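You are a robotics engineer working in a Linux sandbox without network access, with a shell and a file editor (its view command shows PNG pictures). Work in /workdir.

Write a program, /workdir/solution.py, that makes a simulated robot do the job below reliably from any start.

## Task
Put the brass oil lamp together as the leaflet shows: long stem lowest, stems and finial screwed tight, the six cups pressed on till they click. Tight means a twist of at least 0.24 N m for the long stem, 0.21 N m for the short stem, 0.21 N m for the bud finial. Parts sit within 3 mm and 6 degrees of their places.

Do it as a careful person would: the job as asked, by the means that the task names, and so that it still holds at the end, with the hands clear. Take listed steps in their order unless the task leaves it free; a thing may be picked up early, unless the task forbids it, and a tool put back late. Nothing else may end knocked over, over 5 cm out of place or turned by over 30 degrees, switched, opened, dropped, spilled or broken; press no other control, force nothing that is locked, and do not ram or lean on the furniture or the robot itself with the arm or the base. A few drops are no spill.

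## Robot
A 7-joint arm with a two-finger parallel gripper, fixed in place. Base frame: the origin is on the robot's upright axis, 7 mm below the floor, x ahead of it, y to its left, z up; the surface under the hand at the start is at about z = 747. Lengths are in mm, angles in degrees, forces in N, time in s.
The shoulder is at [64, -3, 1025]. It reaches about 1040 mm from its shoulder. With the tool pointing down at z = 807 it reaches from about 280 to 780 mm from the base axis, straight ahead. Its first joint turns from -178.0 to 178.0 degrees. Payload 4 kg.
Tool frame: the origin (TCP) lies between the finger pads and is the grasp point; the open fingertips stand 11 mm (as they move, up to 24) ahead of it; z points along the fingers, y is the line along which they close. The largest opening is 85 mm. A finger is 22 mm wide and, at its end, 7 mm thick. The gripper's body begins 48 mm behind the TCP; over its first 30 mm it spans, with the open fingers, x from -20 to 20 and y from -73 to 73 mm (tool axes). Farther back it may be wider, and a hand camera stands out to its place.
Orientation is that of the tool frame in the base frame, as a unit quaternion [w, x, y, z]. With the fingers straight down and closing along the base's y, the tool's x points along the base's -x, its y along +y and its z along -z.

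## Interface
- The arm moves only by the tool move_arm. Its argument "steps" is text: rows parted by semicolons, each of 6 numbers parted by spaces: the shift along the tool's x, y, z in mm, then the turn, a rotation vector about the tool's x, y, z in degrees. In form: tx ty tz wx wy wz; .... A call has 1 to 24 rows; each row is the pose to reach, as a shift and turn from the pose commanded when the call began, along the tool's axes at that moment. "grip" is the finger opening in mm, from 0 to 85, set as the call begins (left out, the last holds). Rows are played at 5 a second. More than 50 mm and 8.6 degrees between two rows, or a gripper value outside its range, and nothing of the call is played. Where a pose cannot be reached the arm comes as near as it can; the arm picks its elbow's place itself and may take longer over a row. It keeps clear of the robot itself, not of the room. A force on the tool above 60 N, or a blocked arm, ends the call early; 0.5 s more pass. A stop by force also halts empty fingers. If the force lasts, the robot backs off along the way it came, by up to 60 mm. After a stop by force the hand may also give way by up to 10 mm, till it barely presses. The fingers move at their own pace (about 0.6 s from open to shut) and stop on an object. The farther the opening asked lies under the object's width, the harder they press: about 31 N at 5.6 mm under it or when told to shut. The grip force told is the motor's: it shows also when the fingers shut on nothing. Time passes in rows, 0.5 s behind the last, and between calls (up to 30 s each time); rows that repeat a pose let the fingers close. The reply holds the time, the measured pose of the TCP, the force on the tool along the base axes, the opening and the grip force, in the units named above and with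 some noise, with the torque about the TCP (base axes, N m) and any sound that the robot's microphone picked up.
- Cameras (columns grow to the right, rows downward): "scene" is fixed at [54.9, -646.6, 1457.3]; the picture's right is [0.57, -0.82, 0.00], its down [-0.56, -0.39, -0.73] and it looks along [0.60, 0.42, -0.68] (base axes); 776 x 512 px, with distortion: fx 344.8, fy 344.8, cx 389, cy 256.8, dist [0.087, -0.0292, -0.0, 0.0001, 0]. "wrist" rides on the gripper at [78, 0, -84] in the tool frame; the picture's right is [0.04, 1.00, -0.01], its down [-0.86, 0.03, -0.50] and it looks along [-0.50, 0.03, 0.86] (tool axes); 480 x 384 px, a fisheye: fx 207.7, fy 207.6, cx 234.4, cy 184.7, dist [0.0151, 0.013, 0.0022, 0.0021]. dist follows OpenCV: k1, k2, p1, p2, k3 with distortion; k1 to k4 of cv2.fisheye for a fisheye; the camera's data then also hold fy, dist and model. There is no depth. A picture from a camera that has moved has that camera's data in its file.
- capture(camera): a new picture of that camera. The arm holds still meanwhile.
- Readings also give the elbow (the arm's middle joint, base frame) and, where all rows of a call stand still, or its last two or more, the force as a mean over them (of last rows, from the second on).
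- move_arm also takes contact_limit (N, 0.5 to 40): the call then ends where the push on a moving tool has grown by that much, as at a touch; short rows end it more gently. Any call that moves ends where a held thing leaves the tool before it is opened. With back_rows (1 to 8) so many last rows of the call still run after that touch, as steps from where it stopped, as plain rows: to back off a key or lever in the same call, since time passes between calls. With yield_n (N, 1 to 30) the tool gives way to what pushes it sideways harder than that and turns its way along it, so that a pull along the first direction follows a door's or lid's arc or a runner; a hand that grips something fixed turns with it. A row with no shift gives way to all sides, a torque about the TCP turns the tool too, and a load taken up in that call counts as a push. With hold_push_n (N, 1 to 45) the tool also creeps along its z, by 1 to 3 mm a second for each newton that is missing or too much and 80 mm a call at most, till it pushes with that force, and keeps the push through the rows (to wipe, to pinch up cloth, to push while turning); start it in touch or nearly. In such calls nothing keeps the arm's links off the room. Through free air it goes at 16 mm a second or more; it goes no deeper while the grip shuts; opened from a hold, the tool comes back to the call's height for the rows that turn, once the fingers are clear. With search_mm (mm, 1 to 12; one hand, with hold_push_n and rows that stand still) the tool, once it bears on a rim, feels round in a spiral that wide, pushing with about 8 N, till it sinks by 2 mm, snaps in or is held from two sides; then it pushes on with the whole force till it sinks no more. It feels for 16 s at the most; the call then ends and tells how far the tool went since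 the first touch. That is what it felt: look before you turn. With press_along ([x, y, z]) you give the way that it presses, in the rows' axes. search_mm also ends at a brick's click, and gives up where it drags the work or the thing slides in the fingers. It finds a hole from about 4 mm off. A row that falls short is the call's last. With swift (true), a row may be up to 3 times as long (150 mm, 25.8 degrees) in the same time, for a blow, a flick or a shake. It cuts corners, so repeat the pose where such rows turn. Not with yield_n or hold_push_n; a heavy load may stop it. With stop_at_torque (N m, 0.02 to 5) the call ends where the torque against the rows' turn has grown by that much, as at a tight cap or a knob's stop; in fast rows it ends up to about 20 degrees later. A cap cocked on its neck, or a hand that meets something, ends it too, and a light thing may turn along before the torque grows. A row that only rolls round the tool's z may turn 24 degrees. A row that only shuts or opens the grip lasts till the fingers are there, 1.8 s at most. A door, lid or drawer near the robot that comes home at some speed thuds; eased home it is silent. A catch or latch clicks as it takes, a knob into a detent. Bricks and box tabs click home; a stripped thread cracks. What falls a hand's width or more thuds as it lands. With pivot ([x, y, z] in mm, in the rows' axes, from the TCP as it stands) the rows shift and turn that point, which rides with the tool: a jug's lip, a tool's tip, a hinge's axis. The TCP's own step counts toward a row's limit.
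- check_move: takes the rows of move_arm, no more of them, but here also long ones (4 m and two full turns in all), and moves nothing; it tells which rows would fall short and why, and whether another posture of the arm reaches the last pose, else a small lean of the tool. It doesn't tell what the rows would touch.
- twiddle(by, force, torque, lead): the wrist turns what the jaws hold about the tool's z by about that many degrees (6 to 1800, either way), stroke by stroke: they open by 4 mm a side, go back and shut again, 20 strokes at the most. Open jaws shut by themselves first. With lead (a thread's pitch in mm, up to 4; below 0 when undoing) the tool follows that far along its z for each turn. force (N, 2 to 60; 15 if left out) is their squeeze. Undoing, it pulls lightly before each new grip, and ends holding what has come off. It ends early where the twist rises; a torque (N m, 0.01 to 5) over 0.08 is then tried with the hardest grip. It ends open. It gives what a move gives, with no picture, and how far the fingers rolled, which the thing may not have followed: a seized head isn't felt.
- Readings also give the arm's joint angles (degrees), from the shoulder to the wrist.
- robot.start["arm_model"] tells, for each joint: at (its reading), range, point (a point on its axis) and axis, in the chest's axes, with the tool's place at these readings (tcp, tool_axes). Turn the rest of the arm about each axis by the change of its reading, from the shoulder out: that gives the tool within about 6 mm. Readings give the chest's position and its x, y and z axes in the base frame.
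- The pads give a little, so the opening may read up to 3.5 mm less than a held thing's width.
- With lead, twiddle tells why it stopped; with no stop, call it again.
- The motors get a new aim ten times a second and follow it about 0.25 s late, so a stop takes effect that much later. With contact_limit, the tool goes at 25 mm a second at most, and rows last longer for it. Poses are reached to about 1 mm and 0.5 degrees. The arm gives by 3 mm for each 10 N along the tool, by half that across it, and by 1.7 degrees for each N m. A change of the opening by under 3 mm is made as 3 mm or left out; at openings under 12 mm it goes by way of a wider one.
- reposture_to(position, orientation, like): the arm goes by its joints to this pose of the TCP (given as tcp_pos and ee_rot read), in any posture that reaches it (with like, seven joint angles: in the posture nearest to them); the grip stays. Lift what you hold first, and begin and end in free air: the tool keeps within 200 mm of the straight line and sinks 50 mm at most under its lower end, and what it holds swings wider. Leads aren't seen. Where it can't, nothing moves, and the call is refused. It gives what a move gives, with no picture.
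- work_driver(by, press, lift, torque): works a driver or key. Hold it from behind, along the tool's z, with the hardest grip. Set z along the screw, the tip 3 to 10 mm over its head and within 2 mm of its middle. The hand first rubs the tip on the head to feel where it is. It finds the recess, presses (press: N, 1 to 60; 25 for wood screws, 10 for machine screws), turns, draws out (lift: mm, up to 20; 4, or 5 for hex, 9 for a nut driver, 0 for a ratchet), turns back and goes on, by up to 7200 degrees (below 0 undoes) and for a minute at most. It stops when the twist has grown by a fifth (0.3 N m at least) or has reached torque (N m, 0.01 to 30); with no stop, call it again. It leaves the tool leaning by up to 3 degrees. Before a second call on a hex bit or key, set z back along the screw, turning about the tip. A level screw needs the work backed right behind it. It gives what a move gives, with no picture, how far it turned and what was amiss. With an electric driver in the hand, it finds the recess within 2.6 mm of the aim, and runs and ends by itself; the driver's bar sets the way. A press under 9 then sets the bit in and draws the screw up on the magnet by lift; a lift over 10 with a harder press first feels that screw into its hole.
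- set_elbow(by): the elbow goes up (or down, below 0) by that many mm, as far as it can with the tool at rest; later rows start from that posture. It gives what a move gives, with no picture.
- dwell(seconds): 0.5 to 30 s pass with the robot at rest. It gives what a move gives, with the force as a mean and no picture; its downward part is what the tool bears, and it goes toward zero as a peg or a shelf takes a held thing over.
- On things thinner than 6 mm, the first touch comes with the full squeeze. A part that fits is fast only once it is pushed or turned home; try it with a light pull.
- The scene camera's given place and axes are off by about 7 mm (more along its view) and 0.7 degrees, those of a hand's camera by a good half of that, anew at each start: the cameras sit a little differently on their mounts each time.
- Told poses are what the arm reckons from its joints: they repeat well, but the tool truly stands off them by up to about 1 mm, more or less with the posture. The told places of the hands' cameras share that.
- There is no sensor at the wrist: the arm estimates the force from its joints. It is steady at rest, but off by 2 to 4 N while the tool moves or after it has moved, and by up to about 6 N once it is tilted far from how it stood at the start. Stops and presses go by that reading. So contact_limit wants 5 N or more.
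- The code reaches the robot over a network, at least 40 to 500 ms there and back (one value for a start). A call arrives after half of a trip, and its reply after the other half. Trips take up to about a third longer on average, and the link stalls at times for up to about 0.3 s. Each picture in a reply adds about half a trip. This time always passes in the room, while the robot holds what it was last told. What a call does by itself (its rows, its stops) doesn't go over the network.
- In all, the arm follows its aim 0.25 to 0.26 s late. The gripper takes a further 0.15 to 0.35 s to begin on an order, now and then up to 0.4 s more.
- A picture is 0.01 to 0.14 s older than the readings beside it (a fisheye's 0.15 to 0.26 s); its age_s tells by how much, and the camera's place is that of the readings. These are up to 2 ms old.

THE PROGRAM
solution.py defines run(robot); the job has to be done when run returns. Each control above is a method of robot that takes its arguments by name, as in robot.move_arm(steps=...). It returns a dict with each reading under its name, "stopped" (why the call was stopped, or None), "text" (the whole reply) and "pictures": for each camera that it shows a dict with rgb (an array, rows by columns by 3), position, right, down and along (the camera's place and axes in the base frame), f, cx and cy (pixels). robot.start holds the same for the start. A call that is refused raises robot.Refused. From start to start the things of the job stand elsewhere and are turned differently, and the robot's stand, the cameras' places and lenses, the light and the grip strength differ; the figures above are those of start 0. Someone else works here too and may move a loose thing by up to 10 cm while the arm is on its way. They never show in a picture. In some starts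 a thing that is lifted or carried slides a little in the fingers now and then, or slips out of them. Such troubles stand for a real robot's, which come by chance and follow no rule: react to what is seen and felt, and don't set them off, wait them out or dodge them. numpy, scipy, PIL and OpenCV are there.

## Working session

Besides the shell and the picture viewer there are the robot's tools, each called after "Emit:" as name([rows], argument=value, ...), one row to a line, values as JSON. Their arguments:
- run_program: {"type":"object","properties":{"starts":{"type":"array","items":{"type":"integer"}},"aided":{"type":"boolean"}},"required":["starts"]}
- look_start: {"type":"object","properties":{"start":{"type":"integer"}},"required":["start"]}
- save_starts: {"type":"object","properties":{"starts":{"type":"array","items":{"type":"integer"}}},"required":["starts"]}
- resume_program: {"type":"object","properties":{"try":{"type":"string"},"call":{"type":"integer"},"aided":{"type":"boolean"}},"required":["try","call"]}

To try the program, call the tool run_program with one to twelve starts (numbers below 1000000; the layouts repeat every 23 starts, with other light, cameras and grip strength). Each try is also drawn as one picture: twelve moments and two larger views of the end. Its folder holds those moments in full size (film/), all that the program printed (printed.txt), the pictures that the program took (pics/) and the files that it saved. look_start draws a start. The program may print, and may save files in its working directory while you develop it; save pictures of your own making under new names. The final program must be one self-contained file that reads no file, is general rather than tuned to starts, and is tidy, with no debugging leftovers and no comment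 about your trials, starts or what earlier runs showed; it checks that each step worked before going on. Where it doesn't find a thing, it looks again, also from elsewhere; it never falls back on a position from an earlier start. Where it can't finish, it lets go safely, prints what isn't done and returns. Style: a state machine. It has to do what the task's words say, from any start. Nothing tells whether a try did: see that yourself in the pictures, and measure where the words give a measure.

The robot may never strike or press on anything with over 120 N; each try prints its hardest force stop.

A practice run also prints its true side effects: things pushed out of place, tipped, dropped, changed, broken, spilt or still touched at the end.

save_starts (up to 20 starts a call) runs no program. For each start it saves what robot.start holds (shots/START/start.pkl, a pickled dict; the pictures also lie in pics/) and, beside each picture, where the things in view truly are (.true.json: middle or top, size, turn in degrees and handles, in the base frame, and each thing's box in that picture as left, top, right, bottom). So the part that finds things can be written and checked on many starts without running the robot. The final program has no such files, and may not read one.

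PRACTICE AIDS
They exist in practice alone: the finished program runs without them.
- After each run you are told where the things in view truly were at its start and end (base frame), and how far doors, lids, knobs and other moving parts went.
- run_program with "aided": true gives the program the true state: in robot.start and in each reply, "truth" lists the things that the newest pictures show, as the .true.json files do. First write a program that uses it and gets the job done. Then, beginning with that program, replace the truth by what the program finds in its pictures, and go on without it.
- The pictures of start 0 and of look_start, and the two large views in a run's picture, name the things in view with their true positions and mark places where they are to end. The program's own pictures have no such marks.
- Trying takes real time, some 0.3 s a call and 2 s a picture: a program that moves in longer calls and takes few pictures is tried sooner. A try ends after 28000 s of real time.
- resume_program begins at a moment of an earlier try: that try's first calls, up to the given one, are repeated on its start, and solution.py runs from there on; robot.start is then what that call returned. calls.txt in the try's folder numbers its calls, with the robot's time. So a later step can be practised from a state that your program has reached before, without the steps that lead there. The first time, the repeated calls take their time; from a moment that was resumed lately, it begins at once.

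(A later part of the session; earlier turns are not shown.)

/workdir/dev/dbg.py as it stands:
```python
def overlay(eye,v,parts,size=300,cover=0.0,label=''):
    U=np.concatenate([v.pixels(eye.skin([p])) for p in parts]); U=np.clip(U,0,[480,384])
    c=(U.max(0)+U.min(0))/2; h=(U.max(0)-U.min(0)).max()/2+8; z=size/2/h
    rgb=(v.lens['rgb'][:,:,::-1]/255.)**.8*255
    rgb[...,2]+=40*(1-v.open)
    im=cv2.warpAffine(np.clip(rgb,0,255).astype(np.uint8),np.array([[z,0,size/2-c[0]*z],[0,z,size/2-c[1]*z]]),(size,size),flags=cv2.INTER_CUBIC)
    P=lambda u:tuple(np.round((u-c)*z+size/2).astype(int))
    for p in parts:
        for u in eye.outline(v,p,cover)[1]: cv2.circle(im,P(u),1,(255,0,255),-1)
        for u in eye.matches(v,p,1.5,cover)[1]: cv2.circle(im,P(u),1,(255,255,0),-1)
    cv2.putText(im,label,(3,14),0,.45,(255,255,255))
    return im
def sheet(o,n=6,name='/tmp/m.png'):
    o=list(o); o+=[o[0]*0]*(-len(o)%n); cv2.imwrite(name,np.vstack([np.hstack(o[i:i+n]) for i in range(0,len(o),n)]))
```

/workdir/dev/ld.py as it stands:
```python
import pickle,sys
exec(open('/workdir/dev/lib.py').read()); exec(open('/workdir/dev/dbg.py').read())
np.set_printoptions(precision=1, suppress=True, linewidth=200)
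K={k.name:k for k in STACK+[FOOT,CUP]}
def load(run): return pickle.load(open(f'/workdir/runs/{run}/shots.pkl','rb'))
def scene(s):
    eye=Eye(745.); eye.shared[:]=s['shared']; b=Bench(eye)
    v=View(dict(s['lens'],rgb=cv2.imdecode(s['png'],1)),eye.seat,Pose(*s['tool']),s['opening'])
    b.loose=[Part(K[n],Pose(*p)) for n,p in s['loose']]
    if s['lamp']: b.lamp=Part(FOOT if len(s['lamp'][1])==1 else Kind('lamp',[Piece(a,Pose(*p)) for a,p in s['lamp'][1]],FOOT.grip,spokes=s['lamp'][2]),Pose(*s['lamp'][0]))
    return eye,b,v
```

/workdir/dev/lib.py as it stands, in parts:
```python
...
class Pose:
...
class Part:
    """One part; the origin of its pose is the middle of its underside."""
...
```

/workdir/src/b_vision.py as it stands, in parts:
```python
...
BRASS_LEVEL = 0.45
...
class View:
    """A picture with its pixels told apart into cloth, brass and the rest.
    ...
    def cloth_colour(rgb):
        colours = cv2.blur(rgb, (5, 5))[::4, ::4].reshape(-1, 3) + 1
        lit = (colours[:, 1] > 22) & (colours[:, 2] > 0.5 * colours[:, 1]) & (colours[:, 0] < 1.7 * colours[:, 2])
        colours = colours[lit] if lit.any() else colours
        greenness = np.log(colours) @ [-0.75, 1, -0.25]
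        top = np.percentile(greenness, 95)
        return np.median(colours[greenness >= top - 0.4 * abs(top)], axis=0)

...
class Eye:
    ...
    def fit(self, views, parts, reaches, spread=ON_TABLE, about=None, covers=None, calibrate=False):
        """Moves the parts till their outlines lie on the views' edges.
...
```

```bash
cd /workdir; for s in 29 43 30; do echo "--- $s"; grep -m1 shared runs/026_start$s/log.txt | cut -c1-200; grep -n -m1 -A42 "== bud finial True" runs/026_start$s/log.txt | cut -d- -f2- | cut -c1-130; done
```

```text
--- 29
  46.2    shared [3.417, 0.148, -6.221, 0.176, -0.191, 0.06, 750.847, 0.989, 0.073] missing [] lying [] site [470.  310.  750.8]
121: 702.5 == bud finial True PICK
 708.2    follow #46 bud finial True moved [ 0.5 -0.1  0. ] sup 0.98 err(tool) [ 0.2  0.4 -1.5] tilt 0
 712.6    lower False [695.6  83.6 777.3] above -0.5 [-0.1 -0.2 -0.5]
 715.9 PICK [641.6   7.5 803.4  -0.2  -0.1   0.1] open 28.4 j3,7 [4.8, 2.6]
 720.2    follow #48 lamp True moved [0.1 0.1 0. ] sup 0.91 err(tool) [ 0.1 -0.4 -1.5] tilt 0 yaw err [-0.2]
 720.2    hold #48 True err(tool) [ 0.2 -0.  -1.2] tilt 0 
 726.3 ALIGN [498.7  37.8 992.5  -0.1  -0.1  -2.7] open 28.4 j3,7 [-5.8, -5.1]
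 728.2    lower True [454.1 305.9 985. ] above 12.1 [ 0.7 -0.4  0.9]
 734.6    lower True [456.5 307.5 987.1] above 14.2 [0.6 0.1 0.9]
 741.0    lower True [456.9 305.2 986.9] above 14.0 [ 1.  -0.1  0.3]
 747.2    lower True [453.4 305.5 985.3] above 12.4 [ 0.4  4.5 -2.5]
 753.4    lower True [451.7 303.6 985.2] above 12.3 [-0.5 -2.4 -2.6]
 759.7    lower True [451.4 306.5 987.1] above 14.2 [ 0.7 -0.4 -0.6]
 766.2    lower True [453.4 308.5 987.2] above 14.3 [0.5 0.2 0.9]
 772.8    lower True [459.5 307.8 987.4] above 14.5 [-0.1  0.2  0. ]
 779.2    lower True [458.6 305.2 987.4] above 14.5 [0.7 1.5 0. ]
 785.6    lower True [458.  302.8 986.9] above 14.0 [ 0.5  1.1 -0.2]
 792.1    lower True [456.4 301.7 987.3] above 14.4 [-1.4  0.7  0.6]
 798.6    lower True [453.2 301.3 987. ] above 14.1 [-0.1 -0.2 -0.1]
 805.1    lower True [450.9 302.7 985.2] above 12.3 [1.  1.3 1.1]
 811.8    lower True [450.3 304.3 985.9] above 13.0 [ 2.5 -0.2  0.2]
 818.0    lower True [448.5 306.5 987.9] above 15.0 [-0.2  1.4 -0.7]
 824.5    lower True [450.  309.4 987.7] above 14.8 [ 0.6  1.  -0.2]
 831.0    lower True [453.  310.7 987.7] above 14.8 [-0.4  0.8 -0.3]
 837.4    lower True [454.9 311.  987.8] above 14.9 [ 0.  -0.3  0.3]
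 843.6    lower True [456.8 309.7 987.6] above 14.7 [0.2 0.2 0.8]
 846.5 INSERT TROUBLE the bud finial would not go on [457.8 310.2 987.7] open 28.4
 848.7 RECOVER [ 503.9   38.  1023.3   -0.1   -0.3   -2.8] open 28.4 j3,7 [-7.0, -5.4]
 852.4    hold #49 True err(tool) [-1.  -0.4 -1.6] tilt 1 
 856.2    lower True [501.3 490.3 778.7] above 14.9 [ 0.3  0.1 -1. ]
 859.4 SET_DOWN [658.7  48.  847.8  -0.   -0.1  -0.7] open 37.6 j3,7 [-7.9, -4.0]
 859.4 == bud finial True PICK
 862.6    follow #50 bud finial True moved [ 0.  -0.1  0. ] sup 0.99 err(tool) [ 0.2  0.3 -1.5] tilt 0
 867.0    lower False [501.3 489.9 777.6] above -0.2 [ 0.2 -0.1  0.2]
 870.5 PICK [659.5  48.  803.    0.   -0.   -0.2] open 28.4 j3,7 [-7.8, -3.7]
 874.3    follow #52 lamp True moved [-4.1 -3.   0. ] sup 0.94 err(tool) [ 0.   0.5 -1.5] tilt 0 yaw err [0.2]
 874.3    hold #52 True err(tool) [ 0.8  0.  -0.8] tilt 0 
 880.1 ALIGN [493.7  37.8 992.4  -0.1   0.1   2.1] open 28.4 j3,7 [-5.0, 0.1]
 882.1    lower True [450.  303.  985.1] above 12.0 [ 0.6  0.6 -0.5]
 888.3    lower True [452.3 304.2 985.3] above 12.2 [ 4.2  2.3 -3.3]
 894.6    lower True [452.2 301.4 987.2] above 14.1 [ 0.5  0.4 -0.9]
 898.9    lower True [453.2 302.3 985.1] above 12.0 [ 1.1 -0.2  1.1]
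 906.0    lower True [450.1 300.9 984.9] above 11.8 [-1.   0.1 -2.6]
--- 43
  51.4    shared [2.951, -0.41, 3.28, -0.004, 0.346, 0.364, 735.684, 1.058, 0.209] missing [] lying [] site [ 540.  -200.   735.7]
117: 635.3 == bud finial True PICK
 640.0    follow #50 bud finial True moved [ 0.7 -0.6  0. ] sup 0.71 err(tool) [-0.5  0.6 -0.3] tilt 0
 645.2    lower False [712.  -70.8 762.7] above -0.0 [-0.8 -0.5  0.6]
 648.8 PICK [656.   -6.2 787.3   0.   -0.1  -0.1] open 29.9 j3,7 [3.4, 1.8]
 652.9    follow #52 lamp True moved [-0.2 -0.1  0. ] sup 0.90 err(tool) [ 0.6  0.2 -0.7] tilt 0 yaw err [-0.3]
 652.9    hold #52 True err(tool) [-0.9  0.2 -0.9] tilt 0 
 659.3 ALIGN [525.2 -23.  991.2   0.2  -0.3   8. ] open 29.9 j3,7 [7.9, 11.6]
 661.1    lower True [ 543.3 -205.2  985.4] above 13.6 [ 1.5  0.3 -1.6]
 668.2    lower True [ 544.4 -205.7  985.2] above 13.4 [ 0.8 -0.4 -1.1]
 675.4    lower True [ 544.3 -205.5  985.3] above 13.5 [-0.9  2.7 -0.1]
 682.6    lower True [ 541.4 -207.4  986.1] above 14.3 [-0.2  0.   0.5]
 689.8    lower True [ 541.  -204.9  986.1] above 14.3 [ 0.8 -0.3  0.9]
 697.0    lower True [ 543.4 -202.9  986.2] above 14.4 [-0.4 -1.4  0.1]
 701.8    lower True [ 544.3 -205.5  985.1] above 13.3 [ 0.1 -1.7  0.7]
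 708.6    lower True [ 544.2 -203.2  985.1] above 13.3 [-0.9  2.5 -2.9]
 715.8    lower True [ 547.2 -207.9  986. ] above 14.2 [0.1 1.1 1.1]
 723.0    lower True [ 545.6 -209.8  986.2] above 14.4 [-0.5 -0.7  0. ]
 730.2    lower True [ 543.5 -210.7  986.1] above 14.3 [ 1.  -0.7  1.2]
 737.4    lower True [ 541.  -209.8  986.1] above 14.3 [-0.3 -0.6  1.1]
 744.6    lower True [ 539.6 -208.4  986.3] above 14.5 [ 1.1  0.2 -1.3]
 752.0    lower True [ 538.7 -206.2  986. ] above 14.2 [ 0.7 -0.2  1.3]
 759.2    lower True [ 539.6 -203.4  986.1] above 14.3 [ 0.4  0.1 -1. ]
 766.6    lower True [ 541.4 -201.2  986. ] above 14.2 [ 0.  -0.8 -2. ]
 774.0    lower True [ 544.3 -203.2  985.1] above 13.3 [ 2.3 -3.9 -2.4]
 781.4    lower True [ 546.4 -201.6  985.8] above 14.0 [0.  0.3 0.2]
 786.1    lower True [ 544.4 -203.2  984.9] above 13.1 [ 0.3 -0.5 -0.2]
 793.4    lower True [ 547.5 -203.1  986.1] above 14.3 [ 0.4 -0.8 -0.9]
 800.6    lower True [ 548.  -205.1  986. ] above 14.2 [0.5 0.2 0. ]
 803.8 INSERT TROUBLE the bud finial would not go on [ 548.7 -205.7  986. ] open 29.7
 806.3 RECOVER [ 529.7  -22.8 1021.2    0.5   -0.2    7.9] open 29.7 j3,7 [7.3, 11.4]
 810.3    hold #53 True err(tool) [-0.2 -0.5 -0.2] tilt 0 
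 814.5    lower True [692.  -70.3 762.6] above 13.9 [-0.1  0.  -1.1]
 817.9 SET_DOWN [634.9  -6.3 837.2   0.2   0.   -2.6] open 40.0 j3,7 [4.9, 0.2]
 817.9 == bud finial True PICK
 821.0    follow #54 bud finial True moved [-1.9  0.3  0. ] sup 0.61 err(tool) [ 0.4 -0.2 -0.3] tilt 0
 826.2    lower False [689.5 -69.8 762. ] above -0.7 [-1.  -0.7 -0.4]
 830.4 PICK [633.3  -6.3 787.   -0.2  -0.1   0.4] open 29.7 j3,7 [4.2, 2.6]
 834.4    follow #56 lamp True moved [0.5 2.3 0. ] sup 0.92 err(tool) [ 0.1 -0.1 -0.7] tilt 0 yaw err [-0.2]
 834.4    hold #56 True err(tool) [-0.   0.3 -1.2] tilt 0 
 841.0 ALIGN [524.3 -22.8 990.9  -0.2  -0.   -4.4] open 29.7 j3,7 [12.3, 0.7]
 843.0    lower True [ 543.6 -202.9  984.6] above 13.3 [0.1 0.  0.1]
 849.9    lower True [ 543.6 -202.9  984.8] above 13.5 [-2.7  1.2 -1. ]
 857.0    lower True [ 543.2 -206.2  985.8] above 14.5 [ 0.1 -0.6  0.6]
--- 30
  43.9    shared [-1.603, 2.582, -11.011, 0.135, -0.257, -0.35, 742.585, 1.026, -0.022] missing [] lying [] site [ 430.  -360.   742.6]
116: 558.4 == bud finial True PICK
 562.9    follow #49 bud finial True moved [-0.  -0.5  0. ] sup 0.89 err(tool) [-0.5  0.6 -1.3] tilt 0
 567.6    lower False [ 659.7 -269.9  769.6] above -0.0 [ 0.2 -2.  -0.5]
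 571.0 PICK [658.3 -24.2 794.4   0.1  -0.3   0.2] open 29.7 j3,7 [5.4, 3.0]
 575.1    follow #51 lamp True moved [0.5 0.5 0. ] sup 0.96 err(tool) [ 0.2 -1.4 -1.5] tilt 0 yaw err [0.2]
 575.1    hold #51 True err(tool) [ 0.9  0.3 -1.3] tilt 0 
 581.3 ALIGN [518.2 -44.3 992.7   0.   -0.1  -4.3] open 29.7 j3,7 [14.2, 1.6]
 583.3    lower True [ 431.1 -362.6  984. ] above 11.5 [ 2.  -2.4  1. ]
 589.8    lower True [ 432.3 -364.9  987.1] above 14.6 [-2.3 -1.1  1.1]
 596.3    lower True [ 430.4 -364.6  987.2] above 14.7 [-1.  -1.6 -0.9]
 603.1    lower True [ 428.8 -363.6  987.2] above 14.7 [-0.2 -0.2 -0.4]
 609.8    lower True [ 430.4 -361.5  984.1] above 11.6 [ 2.  -4.4 -1.8]
 616.5    lower True [ 431.1 -360.8  984.2] above 11.7 [-2.3 -3.4  1.3]
 623.2    lower True [ 432.8 -361.8  986.7] above 14.2 [-1.9 -1.5 -0.9]
 627.6    lower True [ 431.5 -361.1  984.2] above 11.7 [-0.3 -1.  -1.5]
 634.1    lower True [ 432.8 -366.9  987.4] above 14.9 [ 0.2 -1.5 -0.5]
 640.7    lower True [ 430.2 -366.8  987.2] above 14.7 [-0.4 -1.4  1.1]
 647.3    lower True [ 428.5 -366.6  987.4] above 14.9 [-1.1 -1.4 -2.3]
 654.0    lower True [ 426.9 -364.8  987.3] above 14.8 [ 0.2 -1.   1.1]
 660.6    lower True [ 426.2 -362.5  986.9] above 14.4 [-0.9 -2.5  1. ]
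 667.1    lower True [ 426.9 -359.8  987.1] above 14.6 [ 1.3 -2.2  1.9]
 673.6    lower True [ 428.9 -358.5  987.3] above 14.8 [-1.2  0.3  0.2]
 680.2    lower True [ 431.6 -357.6  987.1] above 14.6 [-0.4 -0.4 -0.5]
 686.7    lower True [ 433.9 -358.2  987. ] above 14.5 [-0.2  0.1 -1. ]
 693.4    lower True [ 435.6 -360.5  987. ] above 14.5 [-0.6 -1.4 -0.3]
 700.0    lower True [ 435.4 -362.7  987.2] above 14.7 [ 1.  -2.7  0.3]
 706.5    lower True [ 434.8 -365.6  987. ] above 14.5 [-0.7 -2.8  1.4]
 709.5 INSERT TROUBLE the bud finial would not go on [ 435.3 -365.8  987. ] open 28.8
 711.7 RECOVER [ 524.1  -44.3 1022.     0.4   -0.1   -4. ] open 28.8 j3,7 [14.3, 2.0]
 715.6    hold #52 True err(tool) [-0.2  0.2 -1. ] tilt 0 
 719.6    lower True [ 619.7 -309.3  769.9] above 14.1 [ 0.6 -1.8  0.8]
 722.8 SET_DOWN [638.4 -28.9 842.1   0.1  -0.6  -1.4] open 39.2 j3,7 [8.6, 2.9]
 722.8 == bud finial True PICK
 725.8    follow #53 bud finial True moved [ 0.2 -0.3  0. ] sup 0.95 err(tool) [ 0.2  0.2 -1.3] tilt 0
 730.5    lower False [ 621.9 -309.7  769.1] above -0.5 [-0.5 -1.1  1.5]
 734.2 PICK [641.4 -28.9 794.2   0.1   0.   -0. ] open 28.8 j3,7 [7.9, 4.4]
 738.2    follow #55 lamp True moved [0.9 0.4 0. ] sup 0.97 err(tool) [ 0.1 -1.  -1.5] tilt 0 yaw err [0.2]
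 738.2    hold #55 True err(tool) [ 1.1 -0.2 -0.7] tilt 0 
 744.1 ALIGN [519.8 -44.3 991.8  -0.1  -0.  -10.2] open 28.8 j3,7 [17.4, -2.8]
 746.1    lower True [ 432.7 -362.8  984. ] above 11.8 [ 0.3 -1.4  0.1]
 752.8    lower True [ 433.4 -363.8  985.6] above 13.4 [-0.7  1.1 -2.7]
 757.3    lower True [ 432.9 -363.8  983.8] above 11.6 [ 1.  -0.8 -0.5]
 763.7    lower True [ 431.8 -364.3  984. ] above 11.8 [ 0.8 -1.4 -4.1]
```

```bash
cd /workdir && cat > dev/an1.py <<'EOF'
import sys,re
for run in sys.argv[1:]:
    L=open(run+'/log.txt').read().split('\n'); print('---',run,[l.split('shared')[1][:75] for l in L if 'shared' in l][0])
    cur=None
    for i,l in enumerate(L):
        if '==' in l: cur=l.split('==')[1][:14]
        if ' INSERT [' in l and ('stem' in cur or 'finial' in cur):
            k=i
            while 'ALIGN' not in L[k]: k-=1
            lows=[re.search(r'above (\S+)',x).group(1) for x in L[k:i] if 'lower' in x]; z=float(l.split('[')[1].split()[2]); o=[]
            for x in L[i+1:]:
                if 'SCREW' in x: break
                if 'twiddle' in x: o.append('tw %s %s z%.1f'%(x.split()[2][0],x.split()[3],float(x.split('[')[-1].strip(' ]').split()[2])-z))
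                if 'roll (' in x: o.append(x.split()[-1])
                if 'press' in x: o.append('P'+x.split('[')[1].split(']')[0].split()[2])
                if 'heard' in x: o.append(x[8:40])
            print(cur,lows[-5:],' | '.join(o))
EOF
python3 dev/an1.py runs/026_start*; for s in 8 33; do grep -m1 -A26 "== bud finial True" runs/026_start$s/log.txt | grep lower | awk '{for(i=1;i<=NF;i++) if($i=="above") printf "%s ",$(i+1)}'; echo; done
```

```text
--- runs/026_start26  [2.448, 0.077, -3.461, -0.283, -0.02, -0.577, 744.317, 1.042, 0.021] missi
 long stem Tru ['8.2'] P0. | -0.07 | tw F 800.0 z-1.8 | tw T 195.0 z-3.2 | P-0.4 | 0.68 | 0.82 | 0.95 | 1.34
 short stem Tr ['7.7'] P0. | 0.11 | tw F 800.0 z-2.9 | tw T 220.0 z-3.2 | P0. | 0.46 | 0.77 | 0.82 | 0.92
 bud finial Tr ['10.9'] P0. | 0.09 | tw F 800.0 z-3.2 | tw F 560.0 z-4.0 | tw F 200.0 z-4.5 | P0. | -0.12 | -0.07 | -0.24 | -0.16 | tw F 400.0 z-4.9 | P0. | -0.19 | -0.05 | -0.29 | 0.09 | tw T 41.0 z-5.3 | P0. | 0.43 | 0.59 | 0.28 | 0.65
--- runs/026_start29  [3.417, 0.148, -6.221, 0.176, -0.191, 0.06, 750.847, 0.989, 0.073] missing
 long stem Tru ['8.3'] P-0.1 | -0.13 | tw F 800.0 z-2.6 | tw T 300.0 z-2.9 | P0. | 0.32 | -0.08 | -0.01 | 0.38 | tw T 348.0 z-2.0 | P0. | 0.91 | -0.04 | -0.4 | 0.18 | tw T 341.0 z3.0 | P0. | 0.81 | 0.85 | 0.55 | 0.39
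 short stem Tr ['8.6'] P0. | -0.23 | tw F 800.0 z-3.1 | tw T 261.0 z-3.2 | P0. | 0.49 | 0.67 | 0.85 | 0.95
--- runs/026_start30  [-1.603, 2.582, -11.011, 0.135, -0.257, -0.35, 742.585, 1.026, -0.022] mis
 long stem Tru ['8.0'] P0. | 0.07 | tw F 800.0 z-3.3 | tw T 41.0 z-3.4 | P-0.1 | 0.46 | 0.69 | 0.81 | 0.64
 short stem Tr ['7.5'] P0. | 0.02 | tw F 800.0 z-2.6 | tw T 31.0 z-2.4 | P-0.1 | 0.24 | 0.29 | 0.6 | 0.57
 bud finial Tr ['11.5', '11.2'] P0. | 0.13 | tw F 800.0 z-0.6 | tw F 560.0 z-2.0 | tw F 200.0 z-2.5 | P-0.1 | -0.09 | -0.06 | 0.03 | 0.08 | tw T 364.0 z-3.4 | P-0.1 | 0.2 | 0.08 | 0.43 | 0.58
--- runs/026_start33  [-0.239, -0.17, -4.405, -0.073, 0.277, 0.251, 745.101, 1.039, -0.053] miss
 long stem Tru ['8.7'] P0. | 0.12 | tw F 800.0 z-2.8 | tw T 364.0 z-4.5 | P0. | 0.8 | 1.13 | 1.12 | 1.01
 short stem Tr ['8.2'] P0. | 0.23 | tw F 800.0 z-2.9 | tw T 365.0 z-4.0 | P0. | 0.3 | 0.34 | 0.57 | 0.69
 bud finial Tr ['12.0', '11.1'] P0. | -0.04 | tw F 800.0 z-2.7 | tw F 560.0 z-4.2 | tw F 200.0 z-5.0 | P-0.1 | -0.04 | 0.05 | 0.1 | 0.13 | tw F 400.0 z-5.4 | P0. | 0.0 | 0.01 | -0.16 | 0.0 | tw T 198.0 z-8.1 | P0. | 0.3 | 0.55 | 0.58 | 0.72
--- runs/026_start43  [2.951, -0.41, 3.28, -0.004, 0.346, 0.364, 735.684, 1.058, 0.209] missing 
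 long stem Tru ['9.1'] P0. | 0.2 | tw F 800.0 z-2.6 | tw T 390.0 z-4.9 | P-0.4 | 0.44 | 0.72 | 0.7 | 1.12
 short stem Tr ['8.9'] P0. | 0.13 | tw F 800.0 z-2.8 | tw T 415.0 z-3.9 | P0. | 0.87 | 0.96 | 0.88 | 0.81
--- runs/026_start8  [2.689, -0.143, -2.367, 0.019, -0.107, -0.02, 745.438, 1.074, -0.1] missin
 long stem Tru ['8.0'] P0. | 0.21 | tw F 800.0 z-3.0 | tw T 31.0 z-3.1 | P-0.2 | 1.02 | 1.2 | 1.1 | 0.81
 short stem Tr ['7.7'] P0. | 0.22 | tw F 800.0 z-2.6 | tw T 31.0 z-3.0 | P0. | 0.89 | 0.54 | 0.75 | 1.21
0.0 13.5 13.3 15.0 12.9 14.8 12.9 14.7 13.0 13.2 15.0 14.9 14.9 15.1 14.9 14.9 14.8 13.3 14.8 15.1 14.9 
-0.2 12.1 11.8 14.2 11.8 14.2 14.1 14.1 14.0 14.0 14.1 14.0 13.9 13.8 13.9 13.9 13.8 13.8 14.0 13.9 
```

```bash
cd /workdir && echo 33; grep -B5 -A22 "left the tool" runs/026_start33/log.txt | cut -c1-170; echo; grep -A200 "SCREW" runs/026_start33/log.txt | tail -95 | grep -v "follow\|PICK \[" | cut -c1-150
```

```text
33
 293.8 LET_GO [479.6  53.1 943.8   0.3   0.3   0.3] open 44.2 j3,7 [-5.3, -1.8]
 293.8 == branch ring True PICK
 298.2    follow #30 branch ring True moved [ 0.4 -0.5  0. ] sup 0.72 err(tool) [ 0.6 -0.1 -2.5] tilt 0
 300.9    lower False [470.2 568.5 776.3] above -0.2 [ 2.4 -1.2  2.1]
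 303.8 PICK [701.4  54.2 801.4  -0.1   0.1   0. ] open 25.9 j3,7 [-3.6, -0.9]
 305.4 ALIGN TROUBLE stopped in row 4: the held thing left the tool; the commanded pose is now the measured one [465.  561.  880.3] open 0.0
 308.7 RECOVER [692.1  54.1 920.4  -0.1  -0.1   0.1] open 14.7 j3,7 [-3.6, -0.5]
 318.2    follow #34 lamp True moved [ 0.2 -0.6  0. ] sup 0.83 err(tool) [ 0.8  0.5 -2.4] tilt 0
 318.2 SURVEY [681.2  50.8 944.3   0.1  -0.1  83.2] open 84.8 j3,7 [-11.3, 80.8]
 318.2    shared [-0.239, -0.17, -4.405, -0.073, 0.277, 0.251, 745.101, 1.039, -0.053] missing [] lying [] site [371.6 416.6 745.1]
 318.2 == branch ring True PICK
 323.5    follow #35 branch ring True moved [0.7 0.5 0. ] sup 0.68 err(tool) [ 1.1 -0.5 -2.5] tilt 0
 326.0    lower False [467.7 566.2 775.8] above -0.7 [1.3 0.3 1.2]
 329.1 PICK [697.   54.3 801.2  -0.1  -0.1  -0. ] open 25.9 j3,7 [0.0, 0.1]
 333.9    follow #37 lamp True moved [ 0.1 -0.7  0. ] sup 0.85 err(tool) [-0.3 -0.1 -2.4] tilt 0
 333.9    hold #37 True err(tool) [ 0.3 -0.2 -2.4] tilt 0 
 339.0 ALIGN [519.7  53.1 935.1   0.1  -0.2   2.3] open 25.9 j3,7 [-3.7, 0.6]
 343.1    lower True [372.1 415.6 900.5] above 8.5 [3.  0.4 3.2]
 343.1 INSERT [519.8  53.1 900.5   0.   -0.3   2.3] open 25.9 j3,7 [-3.7, 0.4]
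 345.6 LET_GO [519.7  53.  930.1   0.   -0.3   2.4] open 36.5 j3,7 [-3.9, 0.5]
 345.6 == short stem False PICK
 356.2    follow #38 short stem True moved [-1.5 -2.4  0. ] sup 1.00 err(tool) [ 1.5 -0.9 -2.3] tilt 0
 360.5    lower False [586.3 767.4 790.3] above -0.8 [2.1 0.  1.8]
 363.8 PICK [929.7  55.5 815.6   0.4 -54.7   0. ] open 28.5 j3,7 [-1.8, -2.6]
 368.5    hold #40 True err(tool) [ 0.8  0.2 -2.6] tilt 1 
 371.4    lower True [306.1 603.1 790.3] above 13.8 [ 1.7 -2.3  3.8]
 374.4 SET_DOWN [651.4  67.8 864.6  -6.2 -54.6  -6.7] open 39.7 j3,7 [9.1, -3.8]
 374.4 == short stem True PICK

1358.3    lower True [377.8 410.6 994.6] above 17.4 [-1.  1.  1.]
1364.5    lower True [377.9 409.8 995.8] above 18.6 [4.1 2.9 1.5]
1368.5    lower True [377.8 409.7 994.9] above 17.7 [ 2.8 -0.6  3.9]
1374.0    lower True [375.3 406.8 997. ] above 19.8 [ 3.4 -0.4  2.4]
1379.5    lower True [373.2 406.5 997. ] above 19.8 [ 2.  -0.7  1.9]
1385.1    lower True [370.8 408.5 996.9] above 19.7 [2.2 0.2 0.7]
1390.6    lower True [369.5 410.7 996.9] above 19.7 [ 3.  -1.6  1.4]
1396.4    lower True [370.2 412.8 997. ] above 19.8 [ 1.8 -1.6  2.4]
1401.9    lower True [370.8 415.6 996.8] above 19.6 [ 1.7 -4.   1.9]
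1407.5    lower True [373.9 416.6 997. ] above 19.8 [ 1.9 -2.   2.1]
1413.2    lower True [376.2 416.2 996.8] above 19.6 [ 2.3 -0.4  3.1]
1416.0 INSERT TROUBLE the bud finial would not go on [376.2 416.4 996.8] open 29.1
1417.9 RECOVER [ 522.8   52.8 1032.1   -0.2    0.2    3.4] open 29.1 j3,7 [-13.6, -1.9]
1421.7    hold #71 False err(tool) [ 0.5  0.4 -8.5] tilt 0 then err(tool) [ 0.8  0.4 -1. ] tilt 0
1425.6    lower True [319.1 600.3 778.2] above 12.7 [1.9 0.3 2.8]
--
3950.2 SCREW [ 518.2   52.   980.3   -0.1   -0.2 -111.3] open 29.1 j3,7 [12.9, -105.7]
3957.0 LET_GO [ 477.8   52.  1058.7   -0.2   -0.1   -0. ] open 39.7 j3,7 [-11.0, -3.6]
3957.0 == oil cup True PICK
3968.8    lower False [397.7 249.4 779.3] above -0.7 [ 4.4 -2.3  2.7]
3974.8    hold #142 True err(tool) [ 0.6 -0.1 -3.1] tilt 0 
3980.7 ALIGN [584.4  50.4 923.7  -0.2   0.3  22.3] open 41.9 j3,7 [-14.3, 15.7]
3982.9    lower True [432.1 451.1 911. ] above 9.1 [ 4.4 -0.5  4.5]
3982.9 INSERT [584.8  50.5 911.   -0.    0.4  22.3] open 41.9 j3,7 [-14.3, 15.5]
3988.7    press [ 0.9  0.6 -5.3] aim [ -1.4  -5.2 -30. ] F [ 1.3 -3.4 37.2] False
3998.3    lower True [432.4 452.4 913.4] above 0.4 [ 4.4 -1.7  5.1]
4004.0     ['heard: snap'] [431.9 451.8 912. ]
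4004.0    press [-0.5 -0.6 -1.4] aim [ -0.6  -5.8 -30. ] F [ 0.  -3.5 43.7] True
4007.0 PRESS [585.7  50.6 936.8   0.1  -2.5  22.1] open 0.0 j3,7 [-14.8, 15.4]
4009.3 LET_GO [585.4  50.6 957.3   0.1  -2.5  22.2] open 52.8 j3,7 [-14.9, 15.7]
4009.3 == oil cup True PICK
4020.6    lower False [560.9 257.2 779.2] above -0.8 [3.8 0.  4.8]
4027.6    hold #145 True err(tool) [ 1.4 -0.3 -2.8] tilt 0 
4033.7 ALIGN [566.4  57.1 923.3   0.1   0.2  77.2] open 41.3 j3,7 [-30.5, 62.4]
4036.1    lower True [368.3 475.7 911.1] above 9.3 [ 2.9 -2.9  4.3]
4036.1 INSERT [567.   57.1 911.1   0.1   0.2  77.3] open 41.3 j3,7 [-30.3, 62.2]
4041.8     ['heard: snap'] [368.2 475.  907.2]
4041.8    press [-0.1 -0.7 -3.9] aim [ -1.7  -5.8 -30. ] F [ 1.1 -4.8 42.2] True
4043.6 PRESS [566.2  57.  907.2  -0.   -1.3  77.4] open 40.6 j3,7 [-30.4, 61.8]
4046.1 LET_GO [566.1  57.  947.3  -0.   -1.3  77.5] open 52.8 j3,7 [-31.1, 63.0]
4046.1 == oil cup True PICK
4059.3    lower False [510.4 178.9 779.8] above -0.2 [ 4.2 -2.8  3.4]
4066.7    hold #148 True err(tool) [ 0.3 -0.4 -2. ] tilt 0 
4074.2 ALIGN [541.9  45.  923.   -0.    0.5 -98.6] open 41.9 j3,7 [6.4, -95.4]
4076.5    lower True [443.  383.4 911.7] above 9.4 [ 5.3 -0.3  3.4]
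4076.5 INSERT [542.   45.  911.7  -0.1   0.2 -99.1] open 41.9 j3,7 [6.5, -95.8]
4082.3    press [ 0.9 -0.1 -7.9] aim [ -1.2  -4.3 -30. ] F [ 0.8 -1.8 37.7] False
4091.5    lower False [444.2 383.4 913.4] above 0.1 [ 3.  -2.4  3.7]
4093.5 PRESS TROUBLE the cup did not click [444.2 383.7 938.4] open 0.0
4096.8 RECOVER [542.8  45.  978.2  -0.   -1.3 -98.9] open 14.7 j3,7 [7.1, -95.7]
4152.2 SURVEY [ 400.6   23.4 1062.9    0.1  -11.9    0.3] open 85.0 j3,7 [4.4, 1.1]
4152.2    shared [-0.239, -0.17, -4.405, -0.073, 0.277, 0.251, 745.101, 1.039, -0.053] missing ['oil cup'] lying [] site [378.4 408.1 745.1]
4152.2 == oil cup True PICK
4161.0    lower False [655.3 238.1 779. ] above -1.0 [ 3.6 -2.5  4.5]
4168.1    hold #172 True err(tool) [ 1.   0.  -2.1] tilt 0 
4178.5 ALIGN [ 543.3   45.1  925.9    0.1   -0.1 -101. ] open 41.3 j3,7 [21.9, -89.8]
4179.8    lower True [443.4 384.5 926. ] above 24.2 [ 5.1 -1.9  4.5]
4185.5    lower True [444.7 382.8 926. ] above 24.2 [ 2.7 -2.   3.8]
4191.0    lower True [442.4 382.  926.1] above 24.3 [ 7.1 -2.4  3.2]
4196.5    lower True [441.3 383.3 925.9] above 24.1 [ 5.1 -1.7  4.3]
4202.1    lower True [441.6 384.8 926. ] above 24.2 [ 4.9 -3.7  3.6]
4207.6    lower True [443.8 386.8 926.1] above 24.3 [ 3.5 -3.8  2.9]
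4213.1    lower True [444.6 386.6 926.1] above 24.3 [ 1.8 -2.6  4.6]
4218.7    lower True [444.8 382.  926. ] above 24.2 [1.8 1.1 4.2]
4224.0    lower True [443.3 381.4 926.2] above 24.4 [3.7 0.3 3.3]
4229.6    lower True [441.8 381.9 926.2] above 24.4 [7.5 0.  3.5]
4235.1    lower True [440.5 383.1 926.3] above 24.5 [7.8 1.5 3.2]
4240.6    lower True [440.6 383.4 926. ] above 24.2 [ 5.4 -1.   5. ]
4246.1    lower True [442.1 385.6 926.1] above 24.3 [ 6.5 -2.7  2.6]
4251.8    lower True [442.9 386.9 926.1] above 24.3 [ 5.5 -2.9  3. ]
4257.3    lower True [444.1 387.3 926. ] above 24.2 [ 3.7 -4.8  5. ]
4262.7    lower True [444.7 388.1 926. ] above 24.2 [ 2.  -6.4  4.8]
4268.3    lower True [447.  387.5 925.9] above 24.1 [ 1.5 -4.4  5.6]
4273.8    lower True [447.5 387.3 926. ] above 24.2 [ 3.7 -2.4  3.9]
4279.3    lower True [446.4 385.1 926.1] above 24.3 [2.4 0.7 4.1]
4282.0 INSERT TROUBLE the oil cup would not go on [445.4 384.7 926. ] open 41.3
4286.7     ['heard: thud'] [560.1 329.1 810.3]
4286.7    hold #173 True err(tool) [ 0.5  0.1 -3. ] tilt 1 
4290.2    lower True [560.7 329.8 779.4] above 14.0 [ 3.2 -0.3  2.9]
4292.7 SET_DOWN [598.9  33.4 815.7  -0.1   0.1   0.8] open 52.8 j3,7 [-1.8, -0.3]
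4295.5 WITHDRAW [ 399.5   39.5 1103.2   -0.   -11.9    0. ] open 84.8 j3,7 [-6.3, -0.2]
```

```bash
cd /workdir && echo 8; grep -B4 -A22 "left the tool" runs/026_start8/log.txt | cut -c1-190; grep -h "hold #" runs/026_start*/log.txt | python3 -c "
import sys,re,numpy as np
for l in sys.stdin:
    m=re.search(r'err\(tool\) \[(.*?)\] tilt (\d+)',l)
    if not m: print(l[:100]); continue
    e=np.array(m.group(1).split(),float)
    if 'False' in l or abs(e[0])>2 or abs(e[2]+.8)>1.5 or int(m.group(2))>2: print(l.strip())
" | head -30; echo 43; sed -n 3,32p runs/026_start43/log.txt | grep -A8 "== lamp foot" | cut -c1-150 | head -24; grep -B3 -A8 TROUBLE runs/026_start26/log.txt | cut -c1-150
```

```text
8
 676.4 == bud finial True PICK
 679.1    follow #50 bud finial True moved [-0.2 -0.4  0. ] sup 0.93 err(tool) [ 0.1 -0.1 -1.5] tilt 0
 683.5    lower False [330.2 600.  772.1] above -0.4 [-0.6 -1.2 -0.4]
 686.5 PICK [657.9  65.8 797.1  -0.1   0.2  -0. ] open 30.0 j3,7 [-7.6, -3.5]
 688.3 ALIGN TROUBLE stopped in row 6: the held thing left the tool; the commanded pose is now the measured one [332.3 553.9 884.8] open 0.0
 691.9 RECOVER [617.1  63.8 925.3  -0.1  -0.1 -41.9] open 14.7 j3,7 [1.3, -41.2]
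 702.7    follow #54 lamp True moved [-1.2 -3.5  0. ] sup 0.81 err(tool) [ 0.   0.6 -2. ] tilt 0 yaw err [0.5]
 702.7 SURVEY [ 612.1   60.1 1018.1   -0.2   -0.    83.5] open 85.0 j3,7 [-22.9, 75.8]
 702.7    shared [2.689, -0.143, -2.367, 0.019, -0.107, -0.02, 745.438, 1.074, -0.1] missing [] lying [('bud finial', 94.0, array([398.1, 542.3, 761.7]))] site [393.5 408.9 745.4]
 702.7 == bud finial False PICK
 706.9    follow #55 bud finial True moved [-1.8 -0.4  0. ] sup 0.76 err(tool) [ 2.3 -0.3 -1. ] tilt 94
 711.1    lower False [423.8 530.1 773.7] above -0.1 [-1.6 -1.1  0.4]
 714.4 PICK [642.7  55.6 798.6  14.8   2.9 101.4] open 30.0 j3,7 [-29.8, 99.9]
 720.1    hold #57 True err(tool) [ 0.4 -0.1 -1.8] tilt 93 
 723.8    lower True [330.9 601.1 773.7] above 13.8 [-0.8 -2.9 -0.3]
 726.5 SET_DOWN [659.5  65.8 819.1   0.  -15.    0.9] open 40.3 j3,7 [-2.1, -0.5]
 726.5 == bud finial False PICK
 728.1    follow #58 bud finial True moved [-2.  -0.2  0. ] sup 1.00 err(tool) [ 0.8 -0.1 -1.4] tilt 94
 732.1    lower False [326.2 593.5 773.3] above 0.0 [-1.  -2.4 -0.8]
 734.9 PICK [649.7  65.9 798.9   1.1 -39.9   1.8] open 29.2 j3,7 [-1.7, -0.2]
 739.7    hold #60 True err(tool) [ 1.1 -0.5 -3.4] tilt 6 
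 743.2    lower True [317.  605.4 781.5] above 14.3 [-0.8 -2.  -2.9]
 746.2 SET_DOWN [658.   67.  847.7 -54.   -1.2  90.9] open 39.9 j3,7 [20.0, 66.8]
 746.2 == bud finial True PICK
 752.1    follow #61 bud finial True moved [ 3.5 -2.   0. ] sup 0.88 err(tool) [ 0.2 -2.6 -1.5] tilt 0
 753.9    follow #62 bud finial True moved [ 1.7 -1.2  0. ] sup 0.91 err(tool) [-0.3 -0.5 -1.5] tilt 0
 758.2    lower False [335.2 596.3 771.9] above -0.6 [-0.2 -1.3 -1.1]
77.9    hold #16 True err(tool) [ 0.4 -0.4  0.8] tilt 0
806.8    hold #49 True err(tool) [-1.   0.1  0.8] tilt 0
879.2    hold #56 True err(tool) [ 0.   0.5 -4.8] tilt 1
903.1    hold #59 True err(tool) [ 1.1  0.  -3.8] tilt 0
1040.0    hold #60 True err(tool) [ 1.7 -0.5 -3.5] tilt 0
87.0    hold #19 True err(tool) [ 1.6 -0.3 -2.6] tilt 0
104.8    hold #22 True err(tool) [ 1.6  0.2 -2.6] tilt 0
134.1    hold #25 True err(tool) [ 0.  -0.2 -2.6] tilt 0
333.9    hold #37 True err(tool) [ 0.3 -0.2 -2.4] tilt 0
368.5    hold #40 True err(tool) [ 0.8  0.2 -2.6] tilt 1
548.5    hold #47 True err(tool) [ 1.  -0.7 -2.9] tilt 0
577.6    hold #50 True err(tool) [ 0.4 -0.1 -2.8] tilt 0
698.5    hold #51 True err(tool) [-0.1  0.2 -2.6] tilt 1
844.9    hold #55 True err(tool) [ 0.2 -0.4 -3.1] tilt 0
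865.0    hold #58 True err(tool) [ 0.8 -0.1 -2.5] tilt 0
987.1    hold #59 True err(tool) [ 0.2 -0.3 -3.4] tilt 0
1007.6    hold #62 True err(tool) [ 0.5  0.3 -2.8] tilt 0
1133.0    hold #63 True err(tool) [ 0.3 -0.2 -3.4] tilt 0
1154.3    hold #66 True err(tool) [ 0.8 -0.3 -3.1] tilt 0
1277.1    hold #67 True err(tool) [ 0.2  0.2 -2.9] tilt 0
1298.6    hold #70 True err(tool) [ 0.1  0.  -2.8] tilt 0
1421.7    hold #71 False err(tool) [ 0.5  0.4 -8.5] tilt 0 then err(tool) [ 0.8  0.4 -1. ] tilt 0
1443.4    hold #74 True err(tool) [-0.3  0.2 -2.8] tilt 0
1564.0    hold #75 True err(tool) [ 0.2  0.4 -2.9] tilt 0
1584.6    hold #78 True err(tool) [ 0.8  0.2 -2.5] tilt 0
1702.8    hold #79 True err(tool) [ 0.9 -0.2 -6.8] tilt 0
1724.5    hold #82 True err(tool) [ 0.8  0.6 -2.5] tilt 0
1843.1    hold #83 True err(tool) [ 2.2 -0.4 -4.9] tilt 0
1985.8    hold #87 True err(tool) [ 0.6 -0.1 -3.9] tilt 0
2006.0    hold #90 True err(tool) [ 0.2 -0.2 -5.5] tilt 0
43
 112.3 == lamp foot False PICK
 116.3    follow #20 lamp foot False moved [0. 0. 0.] sup 0.00 err(tool) [84.1 17.  -1.1] tilt 0
 116.3 PICK TROUBLE the lamp foot is no longer in its place [ 654.5 -311.3  848.3] open 23.7
 120.9 RECOVER [671.3 -27.6 887.1  -0.1   0.3   0.2] open 38.9 j3,7 [5.5, 2.2]
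 132.3    follow #23 lamp foot False moved [0. 0. 0.] sup 0.00 err(tool) [-2.  85.8 -0.3] tilt 0
 132.3    follow #23 lamp foot True moved [-0.6  0.6  0. ] sup 1.00 err(tool) [-0.  -0.1 -0.7] tilt 0
 132.3 SURVEY [664.2 -31.  885.9  -0.   -0.3  83.4] open 85.0 j3,7 [-8.3, 80.5]
 132.3    shared [2.951, -0.41, 3.28, -0.004, 0.346, 0.364, 735.684, 1.058, 0.209] missing [] lying [] site [ 540.  -200.   735.7]
 132.3 == lamp foot False PICK
 137.1    follow #24 lamp foot True moved [-0.1  0.4  0. ] sup 0.98 err(tool) [-0.4 -0.4 -0.7] tilt 0
 142.0    lower False [ 586.8 -256.9  806.7] above -0.2 [ 0.6  1.2 -0.5]
 143.7 PICK [586.2 -26.  807.    0.1   0.    0.1] open 8.1 j3,7 [8.0, 5.3]
 150.3    follow #26 lamp foot True moved [ 2.8 -5.5  0. ] sup 1.00 err(tool) [ 0.1  0.6 -0.7] tilt 0
 150.3 SLIDE [519.5 -22.5 849.3  -0.1  -0.1   0.2] open 18.4 j3,7 [7.5, 5.0]
 150.3 == drip pan True PICK
 154.6    follow #27 drip pan True moved [0.4 0.8 0. ] sup 0.55 err(tool) [-0.2  0.2 -1.2] tilt 0
 866.7 LET_GO [519.2  19.  946.1  -0.1  -0.2 -69.9] open 52.3 j3,7 [19.3, -60.7]
 866.7 == oil cup True PICK
 873.3    follow #53 oil cup False moved [0. 0. 0.] sup 0.32 err(tool) [ 0.5 -0.  -0.4] tilt 0
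 873.3 PICK TROUBLE the oil cup is no longer in its place [650.7  10.4 813.7] open 57.7
 877.1 RECOVER [591.1   1.  854.5   0.   -0.    0.1] open 72.5 j3,7 [5.8, 3.4]
 887.5    follow #56 lamp True moved [-0.5 -0.   0. ] sup 0.82 err(tool) [-0.5  0.5  0.2] tilt 0 yaw err [0.3]
 887.5 SURVEY [ 585.    -2.9 1057.6    0.     0.2   83.8] open 85.0 j3,7 [-8.4, 81.1]
 887.5    shared [2.448, 0.077, -3.461, -0.283, -0.02, -0.577, 744.317, 1.042, 0.021] missing [] lying [] site [486.8 189.5 744.3]
 887.5 == oil cup True PICK
 896.2    follow #57 oil cup True moved [-0.7 -0.5  0. ] sup 0.52 err(tool) [ 0.1  0.4 -0.4] tilt 0
 899.0    lower False [650.2   9.7 779. ] above -0.2 [-0.1 -0.7  0.9]
 902.5 PICK [590.1   0.9 803.9   0.2  -0.1   0.2] open 42.5 j3,7 [8.3, 5.8]
```

```bash
cd /workdir/dev && grep -H "follow" ../runs/026_start*/log.txt | awk '{for(i=1;i<=NF;i++) if($i=="sup" && $(i+1)<0.6 && $(i+1)>0) print}' | cut -c9-150 | head -24; cat > t_a.py <<'EOF'
from ld import *
import re,glob
o=[]
for run in sorted(glob.glob('../runs/026_*')):
    S=load(run.split('/')[-1]); n=0
    for l in open(run+'/log.txt'):
        m=re.search(r'follow #(\d+) (.*?) (True|False).*sup (\S+)',l)
        if m and 0<float(m.group(4))<.6 and m.group(2) in K and n<4:
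            s=S[int(m.group(1))]; eye,b,v=scene(s); n+=1
            p=b.lamp if m.group(2)=='lamp foot' else Part(K[s['target'][0]],Pose(*s['target'][1])); eye.fit([v],[p],(10,5,2,1.5)); o.append(overlay(eye,v,[p],260,label=run[-2:]+' '+m.group(1)+' '+m.group(4)))
sheet(o[:18],6)
EOF
python3 t_a.py
```

```text
026_start26/log.txt: 121.0    follow #23 drip pan True moved [-0.4 -0.   0. ] sup 0.55 err(tool) [-0.1 -0.1  0.3] tilt 0
026_start26/log.txt: 873.3    follow #53 oil cup False moved [0. 0. 0.] sup 0.32 err(tool) [ 0.5 -0.  -0.4] tilt 0
026_start26/log.txt: 896.2    follow #57 oil cup True moved [-0.7 -0.5  0. ] sup 0.52 err(tool) [ 0.1  0.4 -0.4] tilt 0
026_start43/log.txt: 154.6    follow #27 drip pan True moved [0.4 0.8 0. ] sup 0.55 err(tool) [-0.2  0.2 -1.2] tilt 0
026_start43/log.txt: 350.6    follow #34 branch ring True moved [ 0.1 -0.2  0. ] sup 0.57 err(tool) [ 0.9 -0.5 -0.9] tilt 0
026_start43/log.txt: 416.5    follow #40 bud finial True moved [-0.7  0.5  0. ] sup 0.56 err(tool) [-0.4 -1.3 -0.7] tilt 0
026_start43/log.txt:1171.5    follow #62 bud finial True moved [ 0.9 -1.8  0. ] sup 0.46 err(tool) [ 0.7  0.9 -0.3] tilt 0
026_start43/log.txt:1716.6    follow #74 bud finial True moved [-1.3  0.4  0. ] sup 0.55 err(tool) [-0.1 -0.1 -0.3] tilt 0
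026_start43/log.txt:1901.0    follow #78 bud finial True moved [-1.2  0.1  0. ] sup 0.58 err(tool) [ 0.1 -0.6 -0.3] tilt 0
026_start43/log.txt:2271.2    follow #86 bud finial True moved [ 1.3 -0.7  0. ] sup 0.58 err(tool) [ 0.1  0.  -0.3] tilt 0
026_start43/log.txt:3185.7    follow #106 bud finial True moved [-0.   0.2  0. ] sup 0.44 err(tool) [ 1.1 -0.  -0.3] tilt 0
026_start43/log.txt:3376.0    follow #110 bud finial True moved [-0.1  0.1  0. ] sup 0.40 err(tool) [ 0.9 -0.  -0.3] tilt 0
026_start43/log.txt:3908.6    follow #122 bud finial True moved [-1.4 -0.4  0. ] sup 0.56 err(tool) [-0.2  0.5 -0.3] tilt 0
026_start43/log.txt:4088.0    follow #126 bud finial True moved [-1.4 -0.2  0. ] sup 0.58 err(tool) [ 0.3  0.2 -0.3] tilt 0
026_start43/log.txt:4814.2    follow #142 bud finial True moved [0.5 0.7 0. ] sup 0.52 err(tool) [ 0.3 -0.9 -0.3] tilt 0
```

View /tmp/m.png

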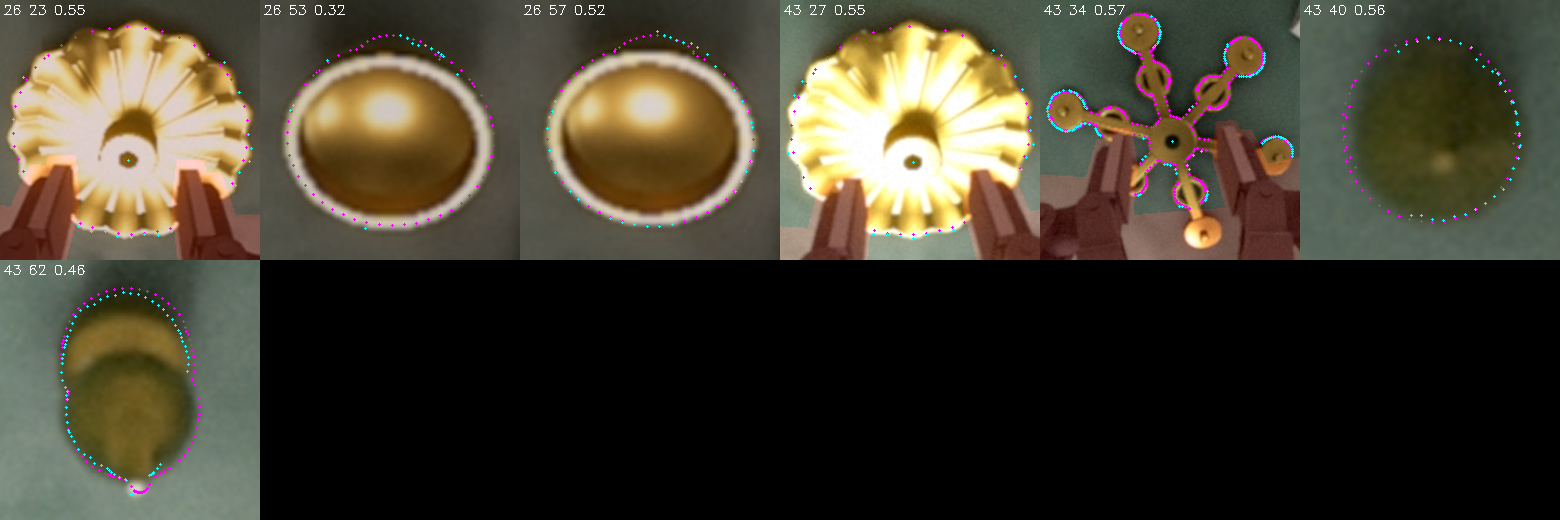

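```bash
cd /workdir/dev && cat > t_m.py <<'EOF'
from ld import *
o=[]
for a in sys.argv[1:]:
    run,i=a.split(':'); s=load(run)[int(i)]; eye,b,v=scene(s); print(View.cloth_colour(v.lens['rgb'].astype(np.float32)))
    o+=[v.lens['rgb'][...,::-1],(np.dstack([v.paper,v.cloth*.6,(v.brass>BRASS_LEVEL)*.7+(v.brass>.33)*.3])*(120+135*v.open[...,None])).astype(np.uint8)]
sheet(o,4)
EOF
python3 t_m.py 026_start26:53 026_start26:2
```

```text
[48.1 51.4 42.6]
[54.2 58.  48.5]
```

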